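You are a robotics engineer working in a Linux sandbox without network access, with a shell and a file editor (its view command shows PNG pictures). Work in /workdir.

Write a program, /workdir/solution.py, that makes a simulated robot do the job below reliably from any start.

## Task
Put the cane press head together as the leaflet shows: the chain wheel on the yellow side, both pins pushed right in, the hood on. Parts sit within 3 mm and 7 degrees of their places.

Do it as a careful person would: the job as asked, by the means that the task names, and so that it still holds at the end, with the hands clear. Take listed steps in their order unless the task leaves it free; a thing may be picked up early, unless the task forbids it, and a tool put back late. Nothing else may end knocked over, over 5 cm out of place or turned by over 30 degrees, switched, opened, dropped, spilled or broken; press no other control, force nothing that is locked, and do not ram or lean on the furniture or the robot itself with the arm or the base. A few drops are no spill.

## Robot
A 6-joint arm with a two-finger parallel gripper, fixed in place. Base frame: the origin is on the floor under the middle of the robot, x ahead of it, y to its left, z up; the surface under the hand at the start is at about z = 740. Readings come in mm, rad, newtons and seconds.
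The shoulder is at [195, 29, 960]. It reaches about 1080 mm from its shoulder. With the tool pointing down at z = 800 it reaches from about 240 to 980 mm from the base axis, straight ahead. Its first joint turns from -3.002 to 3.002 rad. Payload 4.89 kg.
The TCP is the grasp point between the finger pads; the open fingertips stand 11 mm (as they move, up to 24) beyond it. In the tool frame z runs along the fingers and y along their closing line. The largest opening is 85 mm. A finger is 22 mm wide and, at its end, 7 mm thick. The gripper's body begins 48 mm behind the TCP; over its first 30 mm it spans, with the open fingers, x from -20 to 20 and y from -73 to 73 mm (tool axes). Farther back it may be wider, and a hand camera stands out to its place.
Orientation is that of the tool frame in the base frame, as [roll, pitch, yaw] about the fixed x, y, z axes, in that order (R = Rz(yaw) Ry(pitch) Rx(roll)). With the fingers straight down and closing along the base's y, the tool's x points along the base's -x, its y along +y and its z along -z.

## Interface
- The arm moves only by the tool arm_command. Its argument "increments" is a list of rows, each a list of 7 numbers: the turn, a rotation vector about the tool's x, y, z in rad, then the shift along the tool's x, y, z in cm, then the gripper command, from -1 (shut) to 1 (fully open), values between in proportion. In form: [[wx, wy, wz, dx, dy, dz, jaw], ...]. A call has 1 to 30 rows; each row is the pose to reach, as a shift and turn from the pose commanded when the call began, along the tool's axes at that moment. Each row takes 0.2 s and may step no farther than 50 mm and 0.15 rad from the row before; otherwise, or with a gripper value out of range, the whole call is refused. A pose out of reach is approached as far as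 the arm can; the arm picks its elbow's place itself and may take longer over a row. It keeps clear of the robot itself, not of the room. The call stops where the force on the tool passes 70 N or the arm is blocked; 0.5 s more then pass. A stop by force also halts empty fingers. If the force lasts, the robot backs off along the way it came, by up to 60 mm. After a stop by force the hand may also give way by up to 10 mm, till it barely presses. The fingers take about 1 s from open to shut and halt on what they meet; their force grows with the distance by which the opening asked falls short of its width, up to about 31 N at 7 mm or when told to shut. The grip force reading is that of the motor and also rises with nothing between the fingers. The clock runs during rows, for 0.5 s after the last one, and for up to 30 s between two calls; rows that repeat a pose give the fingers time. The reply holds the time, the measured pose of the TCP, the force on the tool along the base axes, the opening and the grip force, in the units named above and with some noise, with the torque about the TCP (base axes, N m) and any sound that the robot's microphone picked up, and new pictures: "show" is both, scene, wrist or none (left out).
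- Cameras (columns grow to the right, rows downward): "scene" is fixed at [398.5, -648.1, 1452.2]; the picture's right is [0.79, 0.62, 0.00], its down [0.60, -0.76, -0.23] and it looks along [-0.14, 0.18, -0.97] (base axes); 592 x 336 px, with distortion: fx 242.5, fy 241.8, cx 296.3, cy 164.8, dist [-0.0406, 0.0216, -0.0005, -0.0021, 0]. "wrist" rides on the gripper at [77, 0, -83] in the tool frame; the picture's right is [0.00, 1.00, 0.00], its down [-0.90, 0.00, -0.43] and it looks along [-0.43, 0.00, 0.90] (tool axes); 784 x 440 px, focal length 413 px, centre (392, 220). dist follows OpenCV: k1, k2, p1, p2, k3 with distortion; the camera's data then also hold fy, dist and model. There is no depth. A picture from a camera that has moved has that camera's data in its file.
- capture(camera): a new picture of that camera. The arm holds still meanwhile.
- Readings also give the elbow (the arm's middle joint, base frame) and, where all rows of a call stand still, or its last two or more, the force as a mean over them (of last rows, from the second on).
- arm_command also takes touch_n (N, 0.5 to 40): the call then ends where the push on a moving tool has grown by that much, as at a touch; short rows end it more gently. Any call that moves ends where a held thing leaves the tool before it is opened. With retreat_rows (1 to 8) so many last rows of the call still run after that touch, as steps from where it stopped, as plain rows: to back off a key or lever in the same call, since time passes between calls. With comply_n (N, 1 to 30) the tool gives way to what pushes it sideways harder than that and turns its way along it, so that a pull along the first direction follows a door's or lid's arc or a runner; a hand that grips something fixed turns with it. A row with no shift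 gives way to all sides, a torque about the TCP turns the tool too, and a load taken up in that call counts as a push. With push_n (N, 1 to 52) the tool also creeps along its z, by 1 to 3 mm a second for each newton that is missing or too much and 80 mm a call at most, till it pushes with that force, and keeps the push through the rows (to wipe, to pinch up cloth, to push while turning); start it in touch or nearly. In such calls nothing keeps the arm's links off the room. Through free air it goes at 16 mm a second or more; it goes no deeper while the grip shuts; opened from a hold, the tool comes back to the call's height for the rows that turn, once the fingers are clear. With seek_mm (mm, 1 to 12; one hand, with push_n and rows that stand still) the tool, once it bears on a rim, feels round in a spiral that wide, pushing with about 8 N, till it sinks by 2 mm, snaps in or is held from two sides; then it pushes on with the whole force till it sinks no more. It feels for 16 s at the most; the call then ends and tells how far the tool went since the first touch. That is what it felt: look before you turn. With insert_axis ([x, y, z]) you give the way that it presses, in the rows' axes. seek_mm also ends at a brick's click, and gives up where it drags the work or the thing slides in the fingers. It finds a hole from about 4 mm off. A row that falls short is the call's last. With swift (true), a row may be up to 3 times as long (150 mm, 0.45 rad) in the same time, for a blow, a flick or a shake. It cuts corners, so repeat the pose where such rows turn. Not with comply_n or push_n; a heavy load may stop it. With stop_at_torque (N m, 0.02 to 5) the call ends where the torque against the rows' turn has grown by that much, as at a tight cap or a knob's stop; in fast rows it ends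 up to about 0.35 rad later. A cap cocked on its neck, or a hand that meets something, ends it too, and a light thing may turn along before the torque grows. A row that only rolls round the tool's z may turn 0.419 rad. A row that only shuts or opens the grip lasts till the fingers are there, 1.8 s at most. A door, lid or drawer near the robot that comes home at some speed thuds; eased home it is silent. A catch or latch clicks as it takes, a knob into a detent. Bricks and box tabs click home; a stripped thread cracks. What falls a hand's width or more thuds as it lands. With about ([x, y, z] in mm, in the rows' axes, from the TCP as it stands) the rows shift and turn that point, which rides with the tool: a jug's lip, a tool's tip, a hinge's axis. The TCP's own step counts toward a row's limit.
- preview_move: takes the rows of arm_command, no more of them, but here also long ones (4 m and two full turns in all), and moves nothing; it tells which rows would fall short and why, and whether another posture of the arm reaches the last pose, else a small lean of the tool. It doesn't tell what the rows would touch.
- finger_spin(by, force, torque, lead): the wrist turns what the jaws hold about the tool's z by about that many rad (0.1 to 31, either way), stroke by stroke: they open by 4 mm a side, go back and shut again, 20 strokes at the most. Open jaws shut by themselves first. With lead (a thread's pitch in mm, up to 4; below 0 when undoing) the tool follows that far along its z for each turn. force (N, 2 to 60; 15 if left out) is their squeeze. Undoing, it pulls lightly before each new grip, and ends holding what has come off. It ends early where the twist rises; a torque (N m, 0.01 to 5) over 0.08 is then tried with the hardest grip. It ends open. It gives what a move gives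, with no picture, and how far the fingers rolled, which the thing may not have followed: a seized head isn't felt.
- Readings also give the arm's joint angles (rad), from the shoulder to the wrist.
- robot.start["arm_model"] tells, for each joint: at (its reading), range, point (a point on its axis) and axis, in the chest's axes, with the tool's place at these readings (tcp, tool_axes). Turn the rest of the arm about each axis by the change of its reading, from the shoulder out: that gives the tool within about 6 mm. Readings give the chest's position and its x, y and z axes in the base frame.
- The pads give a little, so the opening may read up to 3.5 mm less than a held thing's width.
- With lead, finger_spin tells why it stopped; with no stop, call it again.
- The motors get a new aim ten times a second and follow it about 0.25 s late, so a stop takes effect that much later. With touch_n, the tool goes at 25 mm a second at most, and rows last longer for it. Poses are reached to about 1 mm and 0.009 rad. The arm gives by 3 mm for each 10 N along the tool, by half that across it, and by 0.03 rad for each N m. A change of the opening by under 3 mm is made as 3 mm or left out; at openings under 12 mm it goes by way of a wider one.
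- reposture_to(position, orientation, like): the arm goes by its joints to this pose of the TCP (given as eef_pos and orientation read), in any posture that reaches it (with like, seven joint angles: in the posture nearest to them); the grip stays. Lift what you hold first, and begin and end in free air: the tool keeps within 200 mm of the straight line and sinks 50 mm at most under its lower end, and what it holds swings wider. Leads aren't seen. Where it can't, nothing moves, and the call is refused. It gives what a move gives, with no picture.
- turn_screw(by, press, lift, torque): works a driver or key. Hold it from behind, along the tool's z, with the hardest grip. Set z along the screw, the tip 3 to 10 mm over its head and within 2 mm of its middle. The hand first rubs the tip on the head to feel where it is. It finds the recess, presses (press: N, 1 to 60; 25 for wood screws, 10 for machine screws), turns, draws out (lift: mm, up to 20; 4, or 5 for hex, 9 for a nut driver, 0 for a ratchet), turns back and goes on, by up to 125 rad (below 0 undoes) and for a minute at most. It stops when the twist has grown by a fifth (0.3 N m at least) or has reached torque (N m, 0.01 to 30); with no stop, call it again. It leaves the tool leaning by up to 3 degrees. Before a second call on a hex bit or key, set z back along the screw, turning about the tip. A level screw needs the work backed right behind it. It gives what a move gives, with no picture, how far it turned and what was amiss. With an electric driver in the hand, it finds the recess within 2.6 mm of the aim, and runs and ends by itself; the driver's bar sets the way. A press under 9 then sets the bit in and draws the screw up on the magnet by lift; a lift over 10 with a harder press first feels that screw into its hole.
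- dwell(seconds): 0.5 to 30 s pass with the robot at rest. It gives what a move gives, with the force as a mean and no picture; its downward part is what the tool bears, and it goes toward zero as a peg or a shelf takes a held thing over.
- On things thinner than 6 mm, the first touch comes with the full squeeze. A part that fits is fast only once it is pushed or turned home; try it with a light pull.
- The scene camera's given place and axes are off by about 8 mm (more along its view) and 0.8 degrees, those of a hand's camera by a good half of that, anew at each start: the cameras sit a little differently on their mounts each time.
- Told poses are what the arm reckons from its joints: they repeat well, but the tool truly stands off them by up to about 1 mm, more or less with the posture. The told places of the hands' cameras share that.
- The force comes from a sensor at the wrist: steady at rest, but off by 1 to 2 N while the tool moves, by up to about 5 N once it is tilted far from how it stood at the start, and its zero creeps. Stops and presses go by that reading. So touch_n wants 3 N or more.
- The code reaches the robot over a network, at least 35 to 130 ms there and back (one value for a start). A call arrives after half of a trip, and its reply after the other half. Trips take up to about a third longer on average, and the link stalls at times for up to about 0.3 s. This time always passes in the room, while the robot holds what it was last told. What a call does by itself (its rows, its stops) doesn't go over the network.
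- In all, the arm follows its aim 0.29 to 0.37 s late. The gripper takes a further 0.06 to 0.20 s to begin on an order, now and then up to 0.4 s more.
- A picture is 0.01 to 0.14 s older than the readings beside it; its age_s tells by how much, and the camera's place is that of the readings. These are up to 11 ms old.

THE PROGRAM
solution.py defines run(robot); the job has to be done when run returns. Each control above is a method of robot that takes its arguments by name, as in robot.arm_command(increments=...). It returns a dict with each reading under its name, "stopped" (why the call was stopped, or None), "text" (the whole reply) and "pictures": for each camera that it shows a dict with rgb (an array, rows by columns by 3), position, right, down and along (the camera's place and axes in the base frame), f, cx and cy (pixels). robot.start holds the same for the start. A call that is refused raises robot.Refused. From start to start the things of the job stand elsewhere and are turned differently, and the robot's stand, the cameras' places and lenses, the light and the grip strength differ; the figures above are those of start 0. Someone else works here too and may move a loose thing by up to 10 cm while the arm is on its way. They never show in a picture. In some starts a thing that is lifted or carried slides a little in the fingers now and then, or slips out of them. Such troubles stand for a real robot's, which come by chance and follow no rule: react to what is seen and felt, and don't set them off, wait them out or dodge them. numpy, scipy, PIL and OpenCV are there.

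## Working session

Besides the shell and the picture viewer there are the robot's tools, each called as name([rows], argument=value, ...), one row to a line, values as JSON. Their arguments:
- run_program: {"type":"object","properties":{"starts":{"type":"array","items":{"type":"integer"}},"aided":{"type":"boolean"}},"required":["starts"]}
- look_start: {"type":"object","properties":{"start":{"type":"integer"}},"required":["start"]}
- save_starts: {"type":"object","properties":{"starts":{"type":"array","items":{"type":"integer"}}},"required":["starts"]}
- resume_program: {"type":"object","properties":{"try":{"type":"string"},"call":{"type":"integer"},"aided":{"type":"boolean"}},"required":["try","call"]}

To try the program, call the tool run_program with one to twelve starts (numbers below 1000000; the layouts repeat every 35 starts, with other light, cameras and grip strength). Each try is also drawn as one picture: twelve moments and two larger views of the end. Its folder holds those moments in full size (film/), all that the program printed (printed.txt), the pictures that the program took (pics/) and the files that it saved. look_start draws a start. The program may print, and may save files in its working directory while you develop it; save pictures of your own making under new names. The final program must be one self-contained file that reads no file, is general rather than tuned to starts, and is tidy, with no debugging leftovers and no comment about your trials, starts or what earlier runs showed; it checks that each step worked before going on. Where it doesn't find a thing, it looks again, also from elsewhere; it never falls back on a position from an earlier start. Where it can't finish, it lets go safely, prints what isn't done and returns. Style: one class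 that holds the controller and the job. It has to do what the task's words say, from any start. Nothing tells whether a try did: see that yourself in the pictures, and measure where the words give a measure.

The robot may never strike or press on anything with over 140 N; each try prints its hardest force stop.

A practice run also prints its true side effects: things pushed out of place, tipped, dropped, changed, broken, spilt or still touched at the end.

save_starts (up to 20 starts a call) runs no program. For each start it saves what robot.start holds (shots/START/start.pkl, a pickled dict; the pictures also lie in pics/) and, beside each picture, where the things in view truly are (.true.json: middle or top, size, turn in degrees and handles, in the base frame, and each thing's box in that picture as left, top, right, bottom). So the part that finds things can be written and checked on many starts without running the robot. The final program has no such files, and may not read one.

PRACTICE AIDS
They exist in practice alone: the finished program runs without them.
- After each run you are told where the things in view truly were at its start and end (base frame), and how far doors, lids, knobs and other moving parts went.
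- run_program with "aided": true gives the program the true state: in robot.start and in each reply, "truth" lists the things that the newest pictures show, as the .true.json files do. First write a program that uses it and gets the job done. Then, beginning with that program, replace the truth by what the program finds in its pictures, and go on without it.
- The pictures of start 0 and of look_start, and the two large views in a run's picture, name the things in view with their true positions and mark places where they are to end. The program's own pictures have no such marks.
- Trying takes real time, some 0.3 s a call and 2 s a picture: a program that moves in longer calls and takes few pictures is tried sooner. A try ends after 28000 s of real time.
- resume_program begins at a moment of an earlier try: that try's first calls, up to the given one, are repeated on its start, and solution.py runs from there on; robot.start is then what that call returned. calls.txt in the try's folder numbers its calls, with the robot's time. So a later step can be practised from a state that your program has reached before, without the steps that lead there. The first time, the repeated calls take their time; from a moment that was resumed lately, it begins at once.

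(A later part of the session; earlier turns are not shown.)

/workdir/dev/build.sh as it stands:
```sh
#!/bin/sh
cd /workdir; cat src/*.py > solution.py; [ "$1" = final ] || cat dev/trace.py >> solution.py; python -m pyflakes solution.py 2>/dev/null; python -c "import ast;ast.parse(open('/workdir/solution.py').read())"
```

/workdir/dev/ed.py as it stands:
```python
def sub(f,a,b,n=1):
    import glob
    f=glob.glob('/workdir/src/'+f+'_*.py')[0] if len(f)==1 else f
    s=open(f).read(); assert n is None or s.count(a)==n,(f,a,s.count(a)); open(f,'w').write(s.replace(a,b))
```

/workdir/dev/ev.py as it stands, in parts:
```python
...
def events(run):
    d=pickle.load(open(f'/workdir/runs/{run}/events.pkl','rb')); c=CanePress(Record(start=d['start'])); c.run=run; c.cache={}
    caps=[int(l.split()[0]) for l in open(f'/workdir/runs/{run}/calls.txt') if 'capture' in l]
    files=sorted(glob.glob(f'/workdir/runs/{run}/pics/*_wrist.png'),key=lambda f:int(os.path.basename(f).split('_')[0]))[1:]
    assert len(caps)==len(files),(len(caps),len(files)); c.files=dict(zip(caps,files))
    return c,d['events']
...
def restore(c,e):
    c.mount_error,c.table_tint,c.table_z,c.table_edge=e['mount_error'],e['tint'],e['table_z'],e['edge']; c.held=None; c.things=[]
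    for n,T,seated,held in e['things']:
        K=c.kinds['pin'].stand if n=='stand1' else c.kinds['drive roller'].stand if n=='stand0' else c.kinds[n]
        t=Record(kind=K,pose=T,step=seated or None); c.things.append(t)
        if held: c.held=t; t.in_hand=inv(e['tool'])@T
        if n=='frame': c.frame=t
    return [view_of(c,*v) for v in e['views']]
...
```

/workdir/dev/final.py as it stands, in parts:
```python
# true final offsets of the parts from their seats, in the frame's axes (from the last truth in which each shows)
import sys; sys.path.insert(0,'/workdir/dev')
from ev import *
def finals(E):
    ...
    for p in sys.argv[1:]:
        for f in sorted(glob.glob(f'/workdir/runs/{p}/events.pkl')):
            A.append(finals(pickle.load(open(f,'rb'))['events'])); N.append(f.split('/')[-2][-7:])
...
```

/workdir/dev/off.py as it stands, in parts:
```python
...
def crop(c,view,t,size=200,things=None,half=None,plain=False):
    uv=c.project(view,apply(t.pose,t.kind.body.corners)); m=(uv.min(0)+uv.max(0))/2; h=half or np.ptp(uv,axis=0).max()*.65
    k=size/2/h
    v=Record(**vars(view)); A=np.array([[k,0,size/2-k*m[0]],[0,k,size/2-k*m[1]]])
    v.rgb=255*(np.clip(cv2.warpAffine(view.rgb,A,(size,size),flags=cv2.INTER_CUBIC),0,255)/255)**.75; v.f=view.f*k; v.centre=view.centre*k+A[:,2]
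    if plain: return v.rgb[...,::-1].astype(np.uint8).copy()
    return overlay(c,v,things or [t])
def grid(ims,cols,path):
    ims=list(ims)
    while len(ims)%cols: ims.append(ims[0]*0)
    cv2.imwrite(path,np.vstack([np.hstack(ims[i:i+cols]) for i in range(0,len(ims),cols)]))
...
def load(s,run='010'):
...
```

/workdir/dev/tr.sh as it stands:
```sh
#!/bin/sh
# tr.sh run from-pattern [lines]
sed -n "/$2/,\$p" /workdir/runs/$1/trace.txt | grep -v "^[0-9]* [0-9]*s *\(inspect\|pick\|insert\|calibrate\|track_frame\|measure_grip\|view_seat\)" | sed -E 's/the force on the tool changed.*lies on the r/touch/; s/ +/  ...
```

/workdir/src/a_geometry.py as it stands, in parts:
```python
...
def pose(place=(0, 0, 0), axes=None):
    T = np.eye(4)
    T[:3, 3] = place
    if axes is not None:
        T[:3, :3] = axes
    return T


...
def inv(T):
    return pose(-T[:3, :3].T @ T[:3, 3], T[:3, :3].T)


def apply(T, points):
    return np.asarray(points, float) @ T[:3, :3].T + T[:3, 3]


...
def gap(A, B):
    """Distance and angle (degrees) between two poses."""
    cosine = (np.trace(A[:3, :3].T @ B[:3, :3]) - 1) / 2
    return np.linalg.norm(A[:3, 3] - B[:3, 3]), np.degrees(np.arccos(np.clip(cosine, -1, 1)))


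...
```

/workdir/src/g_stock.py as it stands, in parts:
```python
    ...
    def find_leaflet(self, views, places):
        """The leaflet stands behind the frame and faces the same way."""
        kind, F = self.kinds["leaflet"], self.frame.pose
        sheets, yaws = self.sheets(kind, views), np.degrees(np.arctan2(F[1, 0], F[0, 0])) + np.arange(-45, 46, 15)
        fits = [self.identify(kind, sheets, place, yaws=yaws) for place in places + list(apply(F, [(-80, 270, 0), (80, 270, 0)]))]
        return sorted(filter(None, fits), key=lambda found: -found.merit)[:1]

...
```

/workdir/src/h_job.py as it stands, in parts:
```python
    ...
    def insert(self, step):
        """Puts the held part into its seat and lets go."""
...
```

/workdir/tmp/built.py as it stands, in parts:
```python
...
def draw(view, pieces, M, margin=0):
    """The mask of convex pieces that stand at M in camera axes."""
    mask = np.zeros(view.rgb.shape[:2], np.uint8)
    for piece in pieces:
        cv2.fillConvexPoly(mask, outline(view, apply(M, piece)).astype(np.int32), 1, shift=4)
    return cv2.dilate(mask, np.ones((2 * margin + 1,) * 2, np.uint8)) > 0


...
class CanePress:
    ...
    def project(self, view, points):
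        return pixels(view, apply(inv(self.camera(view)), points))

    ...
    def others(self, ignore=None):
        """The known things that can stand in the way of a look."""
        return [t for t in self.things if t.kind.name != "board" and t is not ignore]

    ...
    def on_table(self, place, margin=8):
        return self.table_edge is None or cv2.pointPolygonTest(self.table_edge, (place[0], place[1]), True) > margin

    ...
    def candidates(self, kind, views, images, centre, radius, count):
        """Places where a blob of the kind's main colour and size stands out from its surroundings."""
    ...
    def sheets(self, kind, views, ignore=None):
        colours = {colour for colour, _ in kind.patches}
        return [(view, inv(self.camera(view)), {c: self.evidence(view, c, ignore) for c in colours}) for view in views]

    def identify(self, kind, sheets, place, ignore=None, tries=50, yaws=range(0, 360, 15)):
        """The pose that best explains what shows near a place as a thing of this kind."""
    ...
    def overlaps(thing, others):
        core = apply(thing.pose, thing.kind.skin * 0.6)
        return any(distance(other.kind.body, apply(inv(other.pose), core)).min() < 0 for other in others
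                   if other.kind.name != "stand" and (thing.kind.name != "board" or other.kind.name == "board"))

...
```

run_program(starts=[14,15], aided=true)

```text
start 14: the program ran to its end; ended at 797 s after 374 calls; force stops 0; side effects: none; picture: runs/014_start14/film.png
truly, at the start (base frame, mm): cane press frame middle [823.0, -204.0, 823.0], turned -88.0 degrees; bronze bearing middle [605.0, 83.0, 751.0], turned -64.0 degrees; bronze bearing middle [992.0, 131.0, 751.0], turned -81.0 degrees; nylon bearing middle [648.0, -48.0, 771.0], turned -14.0 degrees; nylon bearing middle [941.0, -260.0, 761.0], turned -2.0 degrees; cap bearing middle [743.0, 136.0, 768.0], turned -128.0 degrees; cap bearing middle [653.0, 198.0, 763.0], turned -172.0 degrees; juice pan middle [683.0, -131.0, 750.0], turned 157.0 degrees; locking pin middle [717.0, 29.0, 769.0], turned -85.0 degrees; locking pin middle [723.0, -31.0, 769.0], turned -85.0 degrees; drive roller middle [785.0, -496.0, 778.0], turned 3.0 degrees; plain roller middle [873.0, -489.0, 778.0], turned 3.0 degrees; roller hood middle [687.0, -423.0, 769.0], turned -68.0 degrees
truly, at the end (base frame, mm): cane press frame middle [823.0, -204.0, 823.0], turned -88.0 degrees; bronze bearing middle [821.0, -144.0, 789.0], turned -88.0 degrees; bronze bearing middle [826.0, -264.0, 789.0], turned -88.0 degrees; nylon bearing middle [821.0, -144.0, 821.0], turned -88.0 degrees; nylon bearing middle [826.0, -265.0, 821.0], turned -88.0 degrees; cap bearing middle [821.0, -144.0, 860.0], turned -88.0 degrees; cap bearing middle [825.0, -265.0, 860.0], turned -88.0 degrees; juice pan middle [823.0, -204.0, 763.0], turned 92.0 degrees; locking pin middle [820.0, -265.0, 882.0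], turned -88.0 degrees; locking pin middle [815.0, -145.0, 882.0], turned -88.0 degrees; drive roller middle [824.0, -207.0, 799.0], turned 2.0 degrees; plain roller middle [823.0, -204.0, 841.0], turned 2.0 degrees; roller hood middle [823.0, -204.0, 917.0], turned -88.0 degrees; cane press head leaflet middle [1088.0, -210.0, 873.0], turned -85.0 degrees; cane roller board middle [774.0, -494.0, 759.0], turned -87.0 degrees; cane bearing board middle [779.0, 69.0, 755.0], turned -85.0 degrees
Setback: no bronze bearing is to be had.
The press head is assembled.
cpu 78 calls 374

start 15: the program ran to its end; ended at 779 s after 362 calls; force stops 0; side effects: none; picture: runs/014_start15/film.png
truly, at the start (base frame, mm): cane press frame middle [852.0, -327.0, 823.0], turned -107.0 degrees; bronze bearing middle [923.0, 101.0, 751.0], turned 179.0 degrees; bronze bearing middle [744.0, -2.0, 761.0], turned -147.0 degrees; nylon bearing middle [624.0, -170.0, 761.0], turned 137.0 degrees; nylon bearing middle [981.0, -77.0, 757.0], turned 58.0 degrees; cap bearing middle [715.0, -271.0, 758.0], turned 71.0 degrees; cap bearing middle [757.0, 95.0, 763.0], turned 154.0 degrees; juice pan middle [836.0, 116.0, 756.0], turned 82.0 degrees; locking pin middle [735.0, -84.0, 769.0], turned -90.0 degrees; locking pin middle [735.0, -144.0, 769.0], turned -90.0 degrees; drive roller middle [805.0, -611.0, 778.0], turned -1.0 degrees; plain roller middle [893.0, -611.0, 778.0], turned -1.0 degrees; roller hood middle [678.0, -629.0, 769.0], turned 134.0 degrees
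truly, at the end (base frame, mm): cane press frame middle [852.0, -327.0, 823.0], turned -107.0 degrees; bronze bearing middle [869.0, -270.0, 789.0], turned 73.0 degrees; bronze bearing middle [834.0, -384.0, 789.0], turned -107.0 degrees; nylon bearing middle [870.0, -269.0, 821.0], turned 73.0 degrees; nylon bearing middle [834.0, -385.0, 821.0], turned -108.0 degrees; cap bearing middle [870.0, -270.0, 860.0], turned 72.0 degrees; cap bearing middle [835.0, -384.0, 860.0], turned 73.0 degrees; juice pan middle [852.0, -327.0, 763.0], turned 72.0 degrees; locking pin middle [865.0, -268.0, 882.0], turned -107.0 degrees; locking pin middle [829.0, -382.0, 882.0], turned -108.0 degrees; drive roller middle [851.0, -330.0, 799.0], turned 163.0 degrees; plain roller middle [852.0, -327.0, 841.0], turned 163.0 degrees; roller hood middle [853.0, -327.0, 917.0], turned 72.0 degrees; cane press head leaflet middle [1113.0, -334.0, 873.0], turned -100.0 degrees; cane roller board middle [793.0, -608.0, 759.0], turned -91.0 degrees; cane bearing board middle [800.0, -49.0, 755.0], turned -90.0 degrees
The press head is assembled.
cpu 72 calls 362
```

```bash
cd /workdir && cat > dev/sum.py <<'EOF'
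# one compact report a run: anomalies in the trace, and true final offsets
import sys,re; sys.path.insert(0,'/workdir/dev')
from final import *
np.set_printoptions(linewidth=200,precision=1,suppress=True)
for p in sys.argv[1:]:
  for f in sorted(glob.glob(f'/workdir/runs/{p}/trace.txt'),key=os.path.getmtime):
    run=f.split('/')[-2]; out=[]; part=''; creeps=0
    for l in open(f):
        w=l.split(); t=' '.join(w[2:]); n=[float(x) for x in re.findall(r'-?\d+\.?\d*',t)]
        def say(s): out.append(f'{w[0]} {part[:6]}: {s}')
        if t.startswith('do '): part=t[3:]
        if t.startswith('RAISE'): say(t[6:].replace('the ','').replace(' out of fingers',''))
        elif t.startswith('insert'): creeps=0
        elif t.startswith('in hand'):
            creeps+=1
            if creeps>1: say('RETRY')
            if max(map(abs,n[6:9]))>2.2 or abs(n[4])>3: say('hand %s tilt %.0f %s'%(n[6:9],n[4],t[t.find('err'):]))
        elif t.startswith('seat [') and (np.linalg.norm(n[:3])>1.5 or np.linalg.norm(n[3:])>3): say(t)
        elif t.startswith('seat False'): say('empty seat')
        elif t.startswith('reseat'): say('reseat')
        elif t.startswith('rest'): say(t[:26])
        elif t.startswith('direct') and n and (n[0]-n[3]/25>4 or n[3]>45): say(t[:42])
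        elif t.startswith('identify') and (not n or n[3]<0.4): say('id '+(' '.join(w[3:4]+w[-12:-3]) if n else 'None'))
        elif w[1]=='STOP' and 'force on the tool changed' not in l and 'left the tool' not in l: say(l.strip()[:110])
    A=finals(pickle.load(open(f[:-9]+'events.pkl','rb'))['events']); d=np.linalg.norm(A,axis=1)
    print(run,'true off',d); print('   '+' | '.join(out)[:1500])
EOF
export OMP_NUM_THREADS=1 OPENBLAS_NUM_THREADS=1; python dev/sum.py '014*'; grep "locate" runs/014_start14/trace.txt | grep "bronze" | cut -c1-170;  dev/tr.sh 014_start14 "do bronze" 40 | grep -n "identify\|direct\|rest\|RAISE" | head; dev/tr.sh 014_start15 "reseat pin" 9
```

```text
014_start15 true off [0.4 0.2 1.  1.  0.8 0.7 0.5 1.  0.3 1.1 0.8 1. ]
   38 pan cp: hand [-1.1, 0.1, 3.2] tilt 1 err[-2 -0 -2] tilt1 | 47 pan cp: reseat | 63 bronze: direct cost 2.7 lean 0/0 short 55 open 41  | 83 bronze: direct cost 2.8 lean 0/0 short 55 open 41  | 119 drive : reseat | 135 nylon : rest cost 2.9 lean 44/44[- | 205 plain : reseat | 280 pin cp: reseat | 316 pin cp: reseat | 349 hood c: seat [0.6 1.9 -0.3 0.7 0.1 -0.0] | 349 hood c: reseat
014_start14 true off [0.4 0.7 0.3 1.3 1.2 0.3 0.5 1.1 0.3 1.2 1.3 0. ]
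   47 pan cp: reseat | 63 bronze: direct cost 3.7 lean 8/7 short 59 open 41  | 79 bronze: no bronze bearing is to be had | 107 bronze: direct cost 3.7 lean 0/0 short 52 open 41  | 144 drive : reseat | 217 plain : reseat | 292 pin cp: reseat | 328 pin cp: reseat | 361 hood c: reseat
26 40s   locate bronze bearing 0.63 [-329 182 11] up[-0.00 -0.00 1.00]
103 206s   locate bronze bearing 0.61 [-296 -206 11] up[0.01 -0.02 1.00]
2:63 137s identify bronze bearing sup 0.75 len 1264 match 0.46 merit 0.58 err[0 1 -0] tilt0[-328 182 11] up[0.00 -0.00 1.00]
4:63 137s direct cost 3.7 lean 8/7 short 59 open 41 w 25
21:79 171s RAISE no bronze bearing is to be had
27:103 206s identify leaflet sup 0.67 len 3474 match 0.69 merit 0.53 err[0 2 1] tilt0[16 266 1] up[0.00 -0.00 1.00]
28:103 206s identify leaflet sup 0.66 len 3046 match 0.73 merit 0.52 err[0 2 1] tilt0[16 266 1] up[-0.00 -0.00 1.00]
29:103 206s identify leaflet sup 0.66 len 3178 match 0.68 merit 0.51 err[0 2 1] tilt0[16 266 1] up[0.00 -0.00 1.00]
39:107 224s identify bronze bearing sup 0.76 len 1254 match 0.47 merit 0.58 err[-0 1 0] tilt0[-296 -206 11] up[-0.01 0.01 1.00]
280 623s reseat pin 
282 630s creep True left [-0.5 -0.1 -0.2] F [0.3 -0.3 -0.5]
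283 632s fingers 0 -> 19.5 F [-1.3 -2.5 -0.3]
286 STOP stopped in row 5: the force on the tool changed by as much a [-1.0 -0.2 -0.1] open 19.5
286 635s creep False left [-0.2 -4.6 -0.3] F [0.5 -0.9 -0.1]
287 637s let go F [1.0 -10.1 0.9] at [59.9 -39.5 142.6]
288 638s fingers 29 -> 29.1 F [-0.3 -0.2 0.3]
293 647s fit frame sup 0.64 len 4395 err[-0 -1 1] tilt0 moved [0.1 -0.1 0.1 0.0 0.0 0.0]
293 647s fit pin sup 0.73 len 495 err[0 -1 2] tilt90 moved [-0.4 0.5 -0.3 -0.0 -0.9 -0.8]
```

```bash
cd /workdir && cat > dev/why.py <<'EOF'
# why.py run call kind x y : shows the views of a survey round a place (frame axes), with the evidence
import sys; sys.path.insert(0,'/workdir/dev')
from ev import *
c,E=events(sys.argv[1]); e=[x for x in E if x['call']==int(sys.argv[2]) and x['kind']==sys.argv[3] and x['tag'] in('locate','identify')][0]
V=restore(c,e); K=c.kinds[sys.argv[3]]; p=apply(c.frame.pose,(float(sys.argv[4]),float(sys.argv[5]),18)); col=K.patches[0][0]
ig=min([t for t in c.things if t.kind is K and not t.step],key=lambda t:gap(t.pose,pose(p))[0],default=None) if e['tag']=='identify' else None
sh=c.sheets(K,V,ig)
P=c.candidates(K,V,[s[2][col] for s in sh],c.frame.pose[:3,3],600,8); print([np.round(apply(inv(c.frame.pose),q)[:2]).tolist() for q in P])
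q=min(P,key=lambda q:np.linalg.norm(q-p),default=p); q=q if np.linalg.norm(q-p)<30 else p
f=c.identify(K,sh,q,ig,30); print(f and (round(f.support,2),round(f.match,2),round(f.merit,2),np.round(apply(inv(c.frame.pose),f.pose[:3,3])),np.round(f.pose[2,:3],2),c.overlaps(f,c.others(ig))))
t=Record(kind=K,pose=pose(p)); A=[];B=[];C=[]
for v,_,im in sh:
    uv=c.project(v,p)
    if 0<uv[0]<784 and 0<uv[1]<440 and len(A)<6:
        A.append(crop(c,v,t,210,plain=True)); C.append(crop(c,v,t,210,[f]) if f else A[-1]); w=Record(**vars(v)); w.rgb=np.dstack([im[col][0]*127+128]*3); B.append(crop(c,w,t,210,plain=True))
grid(A+C+B,len(A),'/workdir/tmp/o.png')
EOF
export OMP_NUM_THREADS=1 OPENBLAS_NUM_THREADS=1; python dev/why.py 014_start14 26 "bronze bearing" -296 -206
```

```text
[[-324.0, 180.0], [69.0, 0.0]]
(np.float64(0.76), 0.32, np.float64(0.6), array([-295., -206.,   11.]), array([ 0.01, -0.02,  1.  ]), False)
```

View /workdir/tmp/o.png

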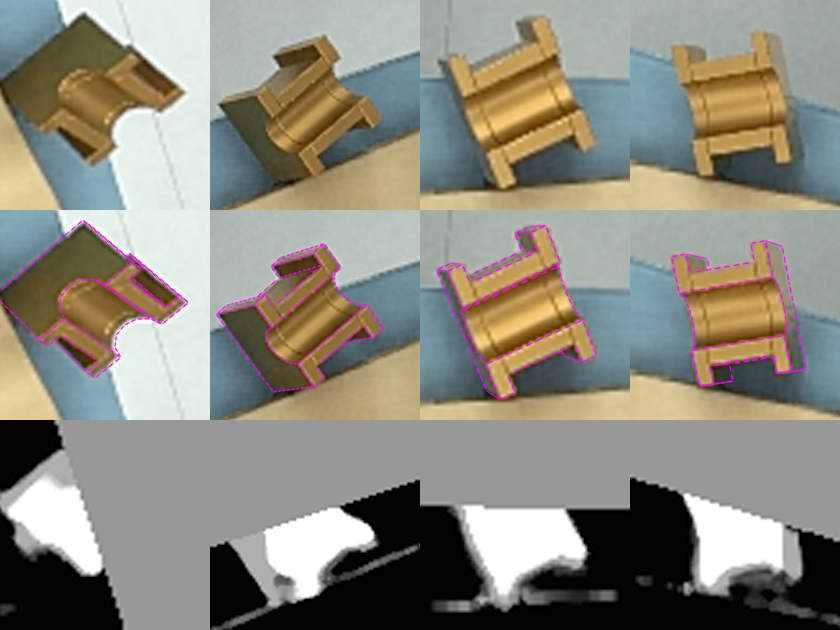

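```bash
cd /workdir && PYTHONPATH=dev python - <<'EOF'
from ed import sub
sub('e','''            image[~draw(view, [np.insert(self.table_edge, 2, z, axis=1) for z in (self.table_z,)], to_camera)] = 0
''','''            heights = (0, 25) if colour in ("bronze", "red") else (0,)  # the floor isn't of these colours
            top = np.vstack([np.insert(self.table_edge, 2, self.table_z + z, axis=1) for z in heights])
            image[~draw(view, [top], to_camera)] = 0
''')
sub('e','def on_table(self, place, margin=8):','def on_table(self, place, margin=-4):')
EOF
export OMP_NUM_THREADS=1 OPENBLAS_NUM_THREADS=1; python dev/reloc.py '014*' '013_start1?' '013_start2' > tmp/a.txt & python dev/reloc.py '012*' '013_start[357]'; wait; cat tmp/a.txt; dev/build.sh
```

```text
012_start1 26 
012_start10 26 
012_start3 26 
012_start5 26 bronze 0.38/0.56 | bronze 0.37/0.47 NEW[587. 318.  11.]
012_start6 26 board 0.38/0.43
012_start7 26 
012_start8 26 
012_start9 26 
012_start9 68 
012_start9 100 
013_start3 26 
013_start3 177 
013_start5 26 bronze 0.36/0.58 | bronze 0.23/0.27 NEW[616. 269.  17.]
013_start7 26 board 0.39/0.57
013_start7 83 
013_start7 180 
013_start7 215 
013_start7 254 
014_start14 26 bronze 0.61/0.34 NEW[-295. -206.   11.]
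014_start14 103 
014_start15 26 bronze 0.34/0.47
013_start10 26 
013_start11 26 drive  0.27/0.35
013_start12 26 
013_start13 26 drive  0.40/0.53 | bronze 0.30/0.45 NEW[605. 216.  11.]
013_start2 26 drive  0.36/0.40 | pan 0.59/0.97 NEW[-400. -128.   20.] | bronze 0.36/0.64 | bronze 0.28/0.71
013_start2 82 drive  0.33/0.49 | bronze 0.31/0.55 | bronze 0.31/0.82
```

run_program(starts=[16,17,18,19,20,21,22,23,24,25], aided=true)

```text
start 16: the program ran to its end; ended at 969 s after 465 calls; force stops 0; side effects: none; picture: runs/015_start16/film.png
truly, at the start (base frame, mm): cane press frame middle [626.0, 382.0, 823.0], turned -62.0 degrees; bronze bearing middle [531.0, 221.0, 751.0], turned -24.0 degrees; bronze bearing middle [538.0, 538.0, 761.0], turned 117.0 degrees; nylon bearing middle [346.0, 585.0, 771.0], turned -38.0 degrees; nylon bearing middle [429.0, 796.0, 761.0], turned -125.0 degrees; cap bearing middle [483.0, 566.0, 768.0], turned 95.0 degrees; cap bearing middle [534.0, 749.0, 758.0], turned 142.0 degrees; juice pan middle [317.0, 684.0, 759.0], turned -62.0 degrees; locking pin middle [378.0, 508.0, 769.0], turned -49.0 degrees; locking pin middle [417.0, 462.0, 769.0], turned -49.0 degrees; drive roller middle [830.0, 182.0, 778.0], turned 45.0 degrees; plain roller middle [890.0, 246.0, 778.0], turned 45.0 degrees; roller hood middle [768.0, 79.0, 769.0], turned -130.0 degrees; cane bearing board middle [405.0, 576.0, 755.0], turned -49.0 degrees
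truly, at the end (base frame, mm): cane press frame middle [626.0, 382.0, 823.0], turned -62.0 degrees; bronze bearing middle [654.0, 329.0, 789.0], turned 118.0 degrees; nylon bearing middle [598.0, 436.0, 821.0], turned -62.0 degrees; nylon bearing middle [654.0, 329.0, 821.0], turned -62.0 degrees; cap bearing middle [599.0, 436.0, 860.0], turned 117.0 degrees; cap bearing middle [655.0, 329.0, 860.0], turned 118.0 degrees; juice pan middle [626.0, 382.0, 763.0], turned -62.0 degrees; locking pin middle [594.0, 433.0, 882.0], turned -63.0 degrees; locking pin middle [649.0, 327.0, 882.0], turned -62.0 degrees; drive roller middle [628.0, 380.0, 799.0], turned 28.0 degrees; plain roller middle [626.0, 383.0, 841.0], turned 28.0 degrees; roller hood middle [627.0, 381.0, 917.0], turned -62.0 degrees; cane roller board middle [820.0, 175.0, 759.0], turned -45.0 degrees; cane press head leaflet middle [845.0, 582.0, 873.0], turned -41.0 degrees
Setback: the pan has been moved.
Setback: the bronze bearing slipped out of the fingers.
Setback: the bronze bearing slipped out of the fingers.
Setback: the cap bearing slipped out of the fingers.
The press head is assembled.
cpu 155 calls 465

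start 17: the program ran to its end; ended at 604 s after 275 calls; force stops 0; side effects: none; picture: runs/015_start17/film.png
truly, at the start (base frame, mm): cane press frame middle [656.0, -190.0, 823.0], turned -87.0 degrees; bronze bearing middle [841.0, 189.0, 751.0], turned -173.0 degrees; bronze bearing middle [664.0, 45.0, 761.0], turned -26.0 degrees; nylon bearing middle [776.0, -136.0, 761.0], turned 17.0 degrees; nylon bearing middle [649.0, 240.0, 771.0], turned -26.0 degrees; cap bearing middle [708.0, 136.0, 768.0], turned 74.0 degrees; cap bearing middle [806.0, 129.0, 758.0], turned -42.0 degrees; juice pan middle [519.0, -161.0, 750.0], turned -126.0 degrees; locking pin middle [573.0, 71.0, 769.0], turned -84.0 degrees; locking pin middle [580.0, 11.0, 769.0], turned -84.0 degrees; drive roller middle [654.0, -464.0, 778.0], turned 0.0 degrees; plain roller middle [742.0, -462.0, 778.0], turned 0.0 degrees; roller hood middle [514.0, -424.0, 769.0], turned 84.0 degrees
truly, at the end (base frame, mm): cane press frame middle [656.0, -190.0, 823.0], turned -87.0 degrees; bronze bearing middle [654.0, -130.0, 789.0], turned -87.0 degrees; bronze bearing middle [659.0, -250.0, 789.0], turned -88.0 degrees; nylon bearing middle [659.0, -250.0, 821.0], turned 92.0 degrees; nylon bearing middle [655.0, -129.0, 821.0], turned -88.0 degrees; cap bearing middle [659.0, -250.0, 860.0], turned 93.0 degrees; cap bearing middle [654.0, -129.0, 860.0], turned -88.0 degrees; juice pan middle [657.0, -189.0, 763.0], turned 93.0 degrees; locking pin middle [649.0, -130.0, 882.0], turned -87.0 degrees; locking pin middle [654.0, -249.0, 882.0], turned -87.0 degrees; drive roller middle [657.0, -192.0, 799.0], turned 2.0 degrees; plain roller middle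 [657.0, -188.0, 841.0], turned -177.0 degrees; roller hood middle [656.0, -190.0, 917.0], turned 93.0 degrees; cane roller board middle [642.0, -462.0, 759.0], turned -90.0 degrees; cane press head leaflet middle [963.0, -142.0, 873.0], turned -77.0 degrees
The press head is assembled.
cpu 76 calls 275

start 18: the program ran to its end; ended at 855 s after 389 calls; force stops 0; side effects: none; picture: runs/015_start18/film.png
truly, at the start (base frame, mm): cane press frame middle [513.0, -628.0, 823.0], turned -124.0 degrees; bronze bearing middle [617.0, -537.0, 756.0], turned 55.0 degrees; bronze bearing middle [890.0, -410.0, 751.0], turned 166.0 degrees; nylon bearing middle [394.0, -477.0, 761.0], turned -16.0 degrees; nylon bearing middle [689.0, -547.0, 771.0], turned 150.0 degrees; cap bearing middle [819.0, -291.0, 758.0], turned 28.0 degrees; cap bearing middle [562.0, -243.0, 758.0], turned -7.0 degrees; juice pan middle [769.0, -362.0, 760.0], turned -61.0 degrees; locking pin middle [602.0, -367.0, 769.0], turned -135.0 degrees; locking pin middle [559.0, -410.0, 769.0], turned -135.0 degrees; drive roller middle [292.0, -775.0, 778.0], turned -44.0 degrees; plain roller middle [356.0, -835.0, 778.0], turned -44.0 degrees; roller hood middle [235.0, -655.0, 769.0], turned 169.0 degrees; cane roller board middle [285.0, -766.0, 759.0], turned -134.0 degrees
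truly, at the end (base frame, mm): cane press frame middle [513.0, -628.0, 823.0], turned -124.0 degrees; bronze bearing middle [479.0, -679.0, 789.0], turned -124.0 degrees; bronze bearing middle [547.0, -579.0, 789.0], turned 56.0 degrees; nylon bearing middle [480.0, -678.0, 821.0], turned -124.0 degrees; nylon bearing middle [547.0, -579.0, 821.0], turned 56.0 degrees; cap bearing middle [479.0, -678.0, 860.0], turned 56.0 degrees; cap bearing middle [546.0, -578.0, 860.0], turned -124.0 degrees; juice pan middle [513.0, -629.0, 763.0], turned 56.0 degrees; locking pin middle [474.0, -675.0, 882.0], turned -124.0 degrees; locking pin middle [542.0, -576.0, 882.0], turned -124.0 degrees; drive roller middle [512.0, -631.0, 799.0], turned -34.0 degrees; plain roller middle [513.0, -629.0, 841.0], turned 146.0 degrees; roller hood middle [511.0, -628.0, 917.0], turned 56.0 degrees; cane press head leaflet middle [659.0, -812.0, 873.0], turned -128.0 degrees; cane roller board middle [285.0, -766.0, 759.0], turned -134.0 degrees; cane bearing board middle [672.0, -389.0, 755.0], turned -135.0 degrees
Setback: the bronze bearing isn't where it was.
Setback: the bronze bearing slipped out of the fingers.
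Setback: the grip on the nylon bearing failed.
The press head is assembled.
cpu 141 calls 389

start 19: the program ran to its end; ended at 2102 s after 943 calls; force stops 0; side effects: none; picture: runs/015_start19/film.png
truly, at the start (base frame, mm): cane press frame middle [759.0, -229.0, 823.0], turned -97.0 degrees; bronze bearing middle [592.0, -198.0, 751.0], turned 37.0 degrees; bronze bearing middle [671.0, 113.0, 761.0], turned -154.0 degrees; nylon bearing middle [571.0, -131.0, 761.0], turned -173.0 degrees; nylon bearing middle [861.0, 132.0, 771.0], turned 30.0 degrees; cap bearing middle [820.0, -73.0, 763.0], turned 130.0 degrees; cap bearing middle [931.0, 197.0, 758.0], turned -147.0 degrees; juice pan middle [753.0, 181.0, 760.0], turned -80.0 degrees; locking pin middle [682.0, 29.0, 769.0], turned -88.0 degrees; locking pin middle [684.0, -31.0, 769.0], turned -88.0 degrees; drive roller middle [753.0, -524.0, 778.0], turned 1.0 degrees; plain roller middle [841.0, -520.0, 778.0], turned 1.0 degrees; roller hood middle [624.0, -539.0, 769.0], turned -107.0 degrees; cane bearing board middle [746.0, 65.0, 755.0], turned -88.0 degrees
truly, at the end (base frame, mm): cane press frame middle [759.0, -229.0, 823.0], turned -97.0 degrees; bronze bearing middle [592.0, -198.0, 751.0], turned 37.0 degrees; bronze bearing middle [671.0, 113.0, 761.0], turned -154.0 degrees; nylon bearing middle [571.0, -131.0, 761.0], turned -173.0 degrees; nylon bearing middle [861.0, 132.0, 771.0], turned 30.0 degrees; cap bearing middle [820.0, -73.0, 763.0], turned 130.0 degrees; cap bearing middle [931.0, 197.0, 758.0], turned -147.0 degrees; juice pan middle [753.0, 181.0, 760.0], turned -80.0 degrees; locking pin middle [682.0, 29.0, 769.0], turned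 -88.0 degrees; locking pin middle [684.0, -31.0, 769.0], turned -88.0 degrees; drive roller middle [753.0, -524.0, 778.0], turned 1.0 degrees; plain roller middle [841.0, -520.0, 778.0], turned 1.0 degrees; roller hood middle [624.0, -539.0, 769.0], turned -107.0 degrees
Setback: the frame can't be found.
Setback: the frame can't be found.
Setback: the frame can't be found.
Setback: the frame can't be found.
Setback: the frame can't be found.
Setback: the frame can't be found.
Setback: the frame can't be found.
Setback: the frame can't be found.
Setback: the frame can't be found.
Setback: the frame can't be found.
Setback: the frame can't be found.
Setback: the frame can't be found.
Setback: the frame can't be found.
Setback: the frame can't be found.
Setback: the frame can't be found.
Setback: the frame can't be found.
Setback: the frame can't be found.
Setback: the frame can't be found.
Setback: the frame can't be found.
Setback: the frame can't be found.
Not done: pan, bronze bearing, bronze bearing, drive roller, nylon bearing, nylon bearing, plain roller, cap bearing, cap bearing, pin, pin, hood.
cpu 305 calls 943

start 20: the program ran to its end; ended at 691 s after 316 calls; force stops 0; side effects: none; picture: runs/015_start20/film.png
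truly, at the start (base frame, mm): cane press frame middle [808.0, 63.0, 823.0], turned -92.0 degrees; bronze bearing middle [622.0, 359.0, 751.0], turned 177.0 degrees; bronze bearing middle [639.0, 188.0, 751.0], turned 179.0 degrees; nylon bearing middle [652.0, 75.0, 761.0], turned 27.0 degrees; nylon bearing middle [774.0, 470.0, 771.0], turned -134.0 degrees; cap bearing middle [921.0, 287.0, 768.0], turned -93.0 degrees; cap bearing middle [719.0, 483.0, 768.0], turned 80.0 degrees; juice pan middle [917.0, 528.0, 756.0], turned -46.0 degrees; locking pin middle [739.0, 331.0, 769.0], turned -90.0 degrees; locking pin middle [739.0, 271.0, 769.0], turned -90.0 degrees; drive roller middle [806.0, -189.0, 778.0], turned 0.0 degrees; plain roller middle [894.0, -186.0, 778.0], turned 0.0 degrees; roller hood middle [679.0, -107.0, 769.0], turned -1.0 degrees
truly, at the end (base frame, mm): cane press frame middle [808.0, 63.0, 823.0], turned -92.0 degrees; bronze bearing middle [806.0, 2.0, 789.0], turned 88.0 degrees; nylon bearing middle [811.0, 122.0, 821.0], turned 88.0 degrees; nylon bearing middle [806.0, 3.0, 821.0], turned -92.0 degrees; cap bearing middle [811.0, 122.0, 860.0], turned -91.0 degrees; cap bearing middle [805.0, 3.0, 860.0], turned 88.0 degrees; juice pan middle [807.0, 63.0, 763.0], turned -92.0 degrees; locking pin middle [805.0, 123.0, 882.0], turned -92.0 degrees; locking pin middle [801.0, 3.0, 882.0], turned -92.0 degrees; drive roller middle [808.0, 60.0, 799.0], turned -2.0 degrees; plain roller middle [808.0, 63.0, 841.0], turned 178.0 degrees; roller hood middle [809.0, 64.0, 917.0], turned -92.0 degrees; cane roller board middle [793.0, -187.0, 759.0], turned -90.0 degrees; cane press head leaflet middle [1111.0, 58.0, 873.0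], turned -92.0 degrees
Setback: the bronze bearing isn't where it was.
The press head is assembled.
cpu 98 calls 316

start 21: the program ran to its end; ended at 739 s after 344 calls; force stops 0; side effects: none; picture: runs/015_start21/film.png
truly, at the start (base frame, mm): cane press frame middle [855.0, -328.0, 823.0], turned -95.0 degrees; bronze bearing middle [688.0, 100.0, 756.0], turned -44.0 degrees; bronze bearing middle [680.0, -215.0, 751.0], turned -126.0 degrees; nylon bearing middle [972.0, 56.0, 761.0], turned 149.0 degrees; nylon bearing middle [972.0, -38.0, 765.0], turned 74.0 degrees; cap bearing middle [622.0, -170.0, 758.0], turned -13.0 degrees; cap bearing middle [867.0, -94.0, 768.0], turned 99.0 degrees; juice pan middle [710.0, -28.0, 760.0], turned 5.0 degrees; locking pin middle [735.0, -84.0, 769.0], turned -90.0 degrees; locking pin middle [735.0, -144.0, 769.0], turned -90.0 degrees; drive roller middle [804.0, -600.0, 778.0], turned 2.0 degrees; plain roller middle [891.0, -594.0, 778.0], turned 2.0 degrees; roller hood middle [662.0, -509.0, 769.0], turned 70.0 degrees
truly, at the end (base frame, mm): cane press frame middle [855.0, -328.0, 823.0], turned -95.0 degrees; bronze bearing middle [861.0, -269.0, 789.0], turned -96.0 degrees; bronze bearing middle [849.0, -388.0, 789.0], turned -94.0 degrees; nylon bearing middle [861.0, -269.0, 821.0], turned 85.0 degrees; nylon bearing middle [849.0, -389.0, 821.0], turned 84.0 degrees; cap bearing middle [849.0, -388.0, 860.0], turned -95.0 degrees; cap bearing middle [860.0, -269.0, 860.0], turned 85.0 degrees; juice pan middle [855.0, -328.0, 763.0], turned -96.0 degrees; locking pin middle [855.0, -268.0, 882.0], turned -95.0 degrees; locking pin middle [844.0, -387.0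, 882.0], turned -95.0 degrees; drive roller middle [854.0, -331.0, 799.0], turned 175.0 degrees; plain roller middle [855.0, -328.0, 841.0], turned 175.0 degrees; roller hood middle [854.0, -328.0, 917.0], turned 85.0 degrees; cane press head leaflet middle [1105.0, -287.0, 873.0], turned -88.0 degrees; cane roller board middle [792.0, -598.0, 759.0], turned -88.0 degrees; cane bearing board middle [800.0, -49.0, 755.0], turned -90.0 degrees
Setback: the cap bearing slipped out of the fingers.
The press head is assembled.
cpu 96 calls 344

start 22: the program ran to its end; ended at 606 s after 275 calls; force stops 0; side effects: none; picture: runs/015_start22/film.png
truly, at the start (base frame, mm): cane press frame middle [717.0, -228.0, 823.0], turned -101.0 degrees; bronze bearing middle [752.0, 74.0, 761.0], turned 105.0 degrees; bronze bearing middle [524.0, -8.0, 751.0], turned -12.0 degrees; nylon bearing middle [599.0, -188.0, 761.0], turned 107.0 degrees; nylon bearing middle [880.0, 44.0, 761.0], turned -136.0 degrees; cap bearing middle [697.0, 209.0, 758.0], turned 72.0 degrees; cap bearing middle [753.0, -4.0, 768.0], turned -107.0 degrees; juice pan middle [590.0, 186.0, 759.0], turned 60.0 degrees; locking pin middle [635.0, 15.0, 769.0], turned -90.0 degrees; locking pin middle [635.0, -45.0, 769.0], turned -90.0 degrees; drive roller middle [717.0, -520.0, 778.0], turned -1.0 degrees; plain roller middle [805.0, -518.0, 778.0], turned -1.0 degrees; roller hood middle [582.0, -506.0, 769.0], turned 178.0 degrees; cane bearing board middle [700.0, 50.0, 755.0], turned -90.0 degrees
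truly, at the end (base frame, mm): cane press frame middle [717.0, -228.0, 823.0], turned -101.0 degrees; bronze bearing middle [706.0, -286.0, 789.0], turned 79.0 degrees; bronze bearing middle [728.0, -169.0, 789.0], turned -101.0 degrees; nylon bearing middle [705.0, -287.0, 821.0], turned 79.0 degrees; nylon bearing middle [728.0, -168.0, 821.0], turned -101.0 degrees; cap bearing middle [706.0, -286.0, 860.0], turned 79.0 degrees; cap bearing middle [728.0, -169.0, 860.0], turned -101.0 degrees; juice pan middle [717.0, -229.0, 763.0], turned 80.0 degrees; locking pin middle [701.0, -285.0, 882.0], turned -101.0 degrees; locking pin middle [723.0, -167.0, 882.0], turned -101.0 degrees; drive roller middle [716.0, -230.0, 799.0], turned -11.0 degrees; plain roller middle [716.0, -228.0, 841.0], turned -11.0 degrees; roller hood middle [716.0, -227.0, 917.0], turned 79.0 degrees; cane press head leaflet middle [1009.0, -217.0, 873.0], turned -97.0 degrees; cane roller board middle [706.0, -517.0, 759.0], turned -91.0 degrees; cane bearing board middle [700.0, 50.0, 755.0], turned -90.0 degrees
The press head is assembled.
cpu 76 calls 275

start 23: the program ran to its end; ended at 708 s after 310 calls; force stops 0; side effects: none; picture: runs/015_start23/film.png
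truly, at the start (base frame, mm): cane press frame middle [431.0, -672.0, 823.0], turned -135.0 degrees; bronze bearing middle [496.0, -744.0, 751.0], turned 153.0 degrees; bronze bearing middle [408.0, -552.0, 751.0], turned -173.0 degrees; nylon bearing middle [346.0, -590.0, 761.0], turned -100.0 degrees; nylon bearing middle [650.0, -408.0, 771.0], turned 77.0 degrees; cap bearing middle [726.0, -562.0, 758.0], turned -128.0 degrees; cap bearing middle [662.0, -587.0, 768.0], turned -31.0 degrees; juice pan middle [564.0, -320.0, 760.0], turned 163.0 degrees; locking pin middle [537.0, -420.0, 769.0], turned -134.0 degrees; locking pin middle [495.0, -463.0, 769.0], turned -134.0 degrees; drive roller middle [204.0, -872.0, 778.0], turned -46.0 degrees; plain roller middle [266.0, -934.0, 778.0], turned -46.0 degrees; roller hood middle [185.0, -701.0, 769.0], turned 5.0 degrees; cane bearing board middle [608.0, -441.0, 755.0], turned -134.0 degrees
truly, at the end (base frame, mm): cane press frame middle [432.0, -672.0, 823.0], turned -135.0 degrees; bronze bearing middle [473.0, -629.0, 789.0], turned 45.0 degrees; bronze bearing middle [389.0, -714.0, 789.0], turned -134.0 degrees; nylon bearing middle [389.0, -714.0, 821.0], turned -135.0 degrees; nylon bearing middle [473.0, -629.0, 821.0], turned 46.0 degrees; cap bearing middle [474.0, -629.0, 860.0], turned -135.0 degrees; cap bearing middle [389.0, -714.0, 860.0], turned -135.0 degrees; juice pan middle [432.0, -673.0, 763.0], turned -135.0 degrees; locking pin middle [470.0, -626.0, 882.0], turned -135.0 degrees; locking pin middle [385.0, -711.0, 882.0], turned -135.0 degrees; drive roller middle [429.0, -673.0, 799.0], turned -45.0 degrees; plain roller middle [431.0, -672.0, 841.0], turned -45.0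 degrees; roller hood middle [431.0, -672.0, 917.0], turned 45.0 degrees; cane press head leaflet middle [645.0, -839.0, 873.0], turned -132.0 degrees; cane roller board middle [198.0, -862.0, 759.0], turned -136.0 degrees; cane bearing board middle [609.0, -440.0, 755.0], turned -135.0 degrees
Setback: the grip on the pan failed.
The press head is assembled.
cpu 106 calls 310

start 24: the program ran to its end; ended at 725 s after 321 calls; force stops 0; side effects: none; picture: runs/015_start24/film.png
truly, at the start (base frame, mm): cane press frame middle [673.0, -484.0, 823.0], turned -121.0 degrees; bronze bearing middle [988.0, -319.0, 751.0], turned 18.0 degrees; bronze bearing middle [885.0, -361.0, 761.0], turned 43.0 degrees; nylon bearing middle [844.0, -327.0, 771.0], turned 137.0 degrees; nylon bearing middle [901.0, -103.0, 761.0], turned -31.0 degrees; cap bearing middle [962.0, -186.0, 757.0], turned 138.0 degrees; cap bearing middle [767.0, -112.0, 768.0], turned 157.0 degrees; juice pan middle [559.0, -296.0, 750.0], turned -50.0 degrees; locking pin middle [743.0, -226.0, 769.0], turned -135.0 degrees; locking pin middle [701.0, -268.0, 769.0], turned -135.0 degrees; drive roller middle [431.0, -652.0, 778.0], turned -45.0 degrees; plain roller middle [495.0, -713.0, 778.0], turned -45.0 degrees; roller hood middle [388.0, -515.0, 769.0], turned -171.0 degrees
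truly, at the end (base frame, mm): cane press frame middle [673.0, -484.0, 823.0], turned -121.0 degrees; bronze bearing middle [704.0, -433.0, 789.0], turned 60.0 degrees; bronze bearing middle [642.0, -535.0, 789.0], turned 59.0 degrees; nylon bearing middle [704.0, -433.0, 821.0], turned 59.0 degrees; nylon bearing middle [642.0, -536.0, 821.0], turned -121.0 degrees; cap bearing middle [641.0, -536.0, 860.0], turned 59.0 degrees; cap bearing middle [703.0, -434.0, 860.0], turned 59.0 degrees; juice pan middle [672.0, -485.0, 763.0], turned 60.0 degrees; locking pin middle [699.0, -430.0, 882.0], turned -121.0 degrees; locking pin middle [637.0, -534.0, 882.0], turned -121.0 degrees; drive roller middle [671.0, -486.0, 799.0], turned -31.0 degrees; plain roller middle [673.0, -485.0, 841.0], turned 149.0 degrees; roller hood middle [671.0, -485.0, 917.0], turned -121.0 degrees; cane press head leaflet middle [817.0, -677.0, 873.0], turned -141.0 degrees; cane roller board middle [425.0, -643.0, 759.0], turned -135.0 degrees; cane bearing board middle [813.0, -247.0, 755.0], turned -135.0 degrees
The press head is assembled.
cpu 86 calls 321

start 25: the program ran to its end; ended at 639 s after 288 calls; force stops 0; side effects: none; picture: runs/015_start25/film.png
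truly, at the start (base frame, mm): cane press frame middle [619.0, 603.0, 823.0], turned -40.0 degrees; bronze bearing middle [448.0, 496.0, 751.0], turned 121.0 degrees; bronze bearing middle [433.0, 778.0, 761.0], turned 128.0 degrees; nylon bearing middle [300.0, 904.0, 761.0], turned 126.0 degrees; nylon bearing middle [484.0, 556.0, 761.0], turned -141.0 degrees; cap bearing middle [481.0, 689.0, 768.0], turned 75.0 degrees; cap bearing middle [322.0, 769.0, 768.0], turned 151.0 degrees; juice pan middle [442.0, 914.0, 756.0], turned -156.0 degrees; locking pin middle [347.0, 665.0, 769.0], turned -45.0 degrees; locking pin middle [390.0, 623.0, 769.0], turned -45.0 degrees; drive roller middle [770.0, 370.0, 778.0], turned 45.0 degrees; plain roller middle [830.0, 435.0, 778.0], turned 45.0 degrees; roller hood middle [632.0, 306.0, 769.0], turned -72.0 degrees
truly, at the end (base frame, mm): cane press frame middle [619.0, 603.0, 823.0], turned -40.0 degrees; bronze bearing middle [573.0, 642.0, 789.0], turned 140.0 degrees; bronze bearing middle [666.0, 565.0, 789.0], turned 141.0 degrees; nylon bearing middle [573.0, 641.0, 821.0], turned 139.0 degrees; nylon bearing middle [666.0, 565.0, 821.0], turned -40.0 degrees; cap bearing middle [665.0, 564.0, 860.0], turned 140.0 degrees; cap bearing middle [573.0, 642.0, 860.0], turned 140.0 degrees; juice pan middle [619.0, 604.0, 763.0], turned 140.0 degrees; locking pin middle [661.0, 561.0, 882.0], turned -40.0 degrees; locking pin middle [570.0, 638.0, 882.0], turned -40.0 degrees; drive roller middle [621.0, 602.0, 799.0], turned 51.0 degrees; plain roller middle [619.0, 603.0, 841.0], turned 50.0 degrees; roller hood middle [618.0, 603.0, 917.0], turned -40.0 degrees; cane press head leaflet middle [756.0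, 782.0, 873.0], turned -49.0 degrees; cane roller board middle [760.0, 364.0, 759.0], turned -45.0 degrees; cane bearing board middle [369.0, 736.0, 755.0], turned -45.0 degrees
The press head is assembled.
cpu 76 calls 288
```

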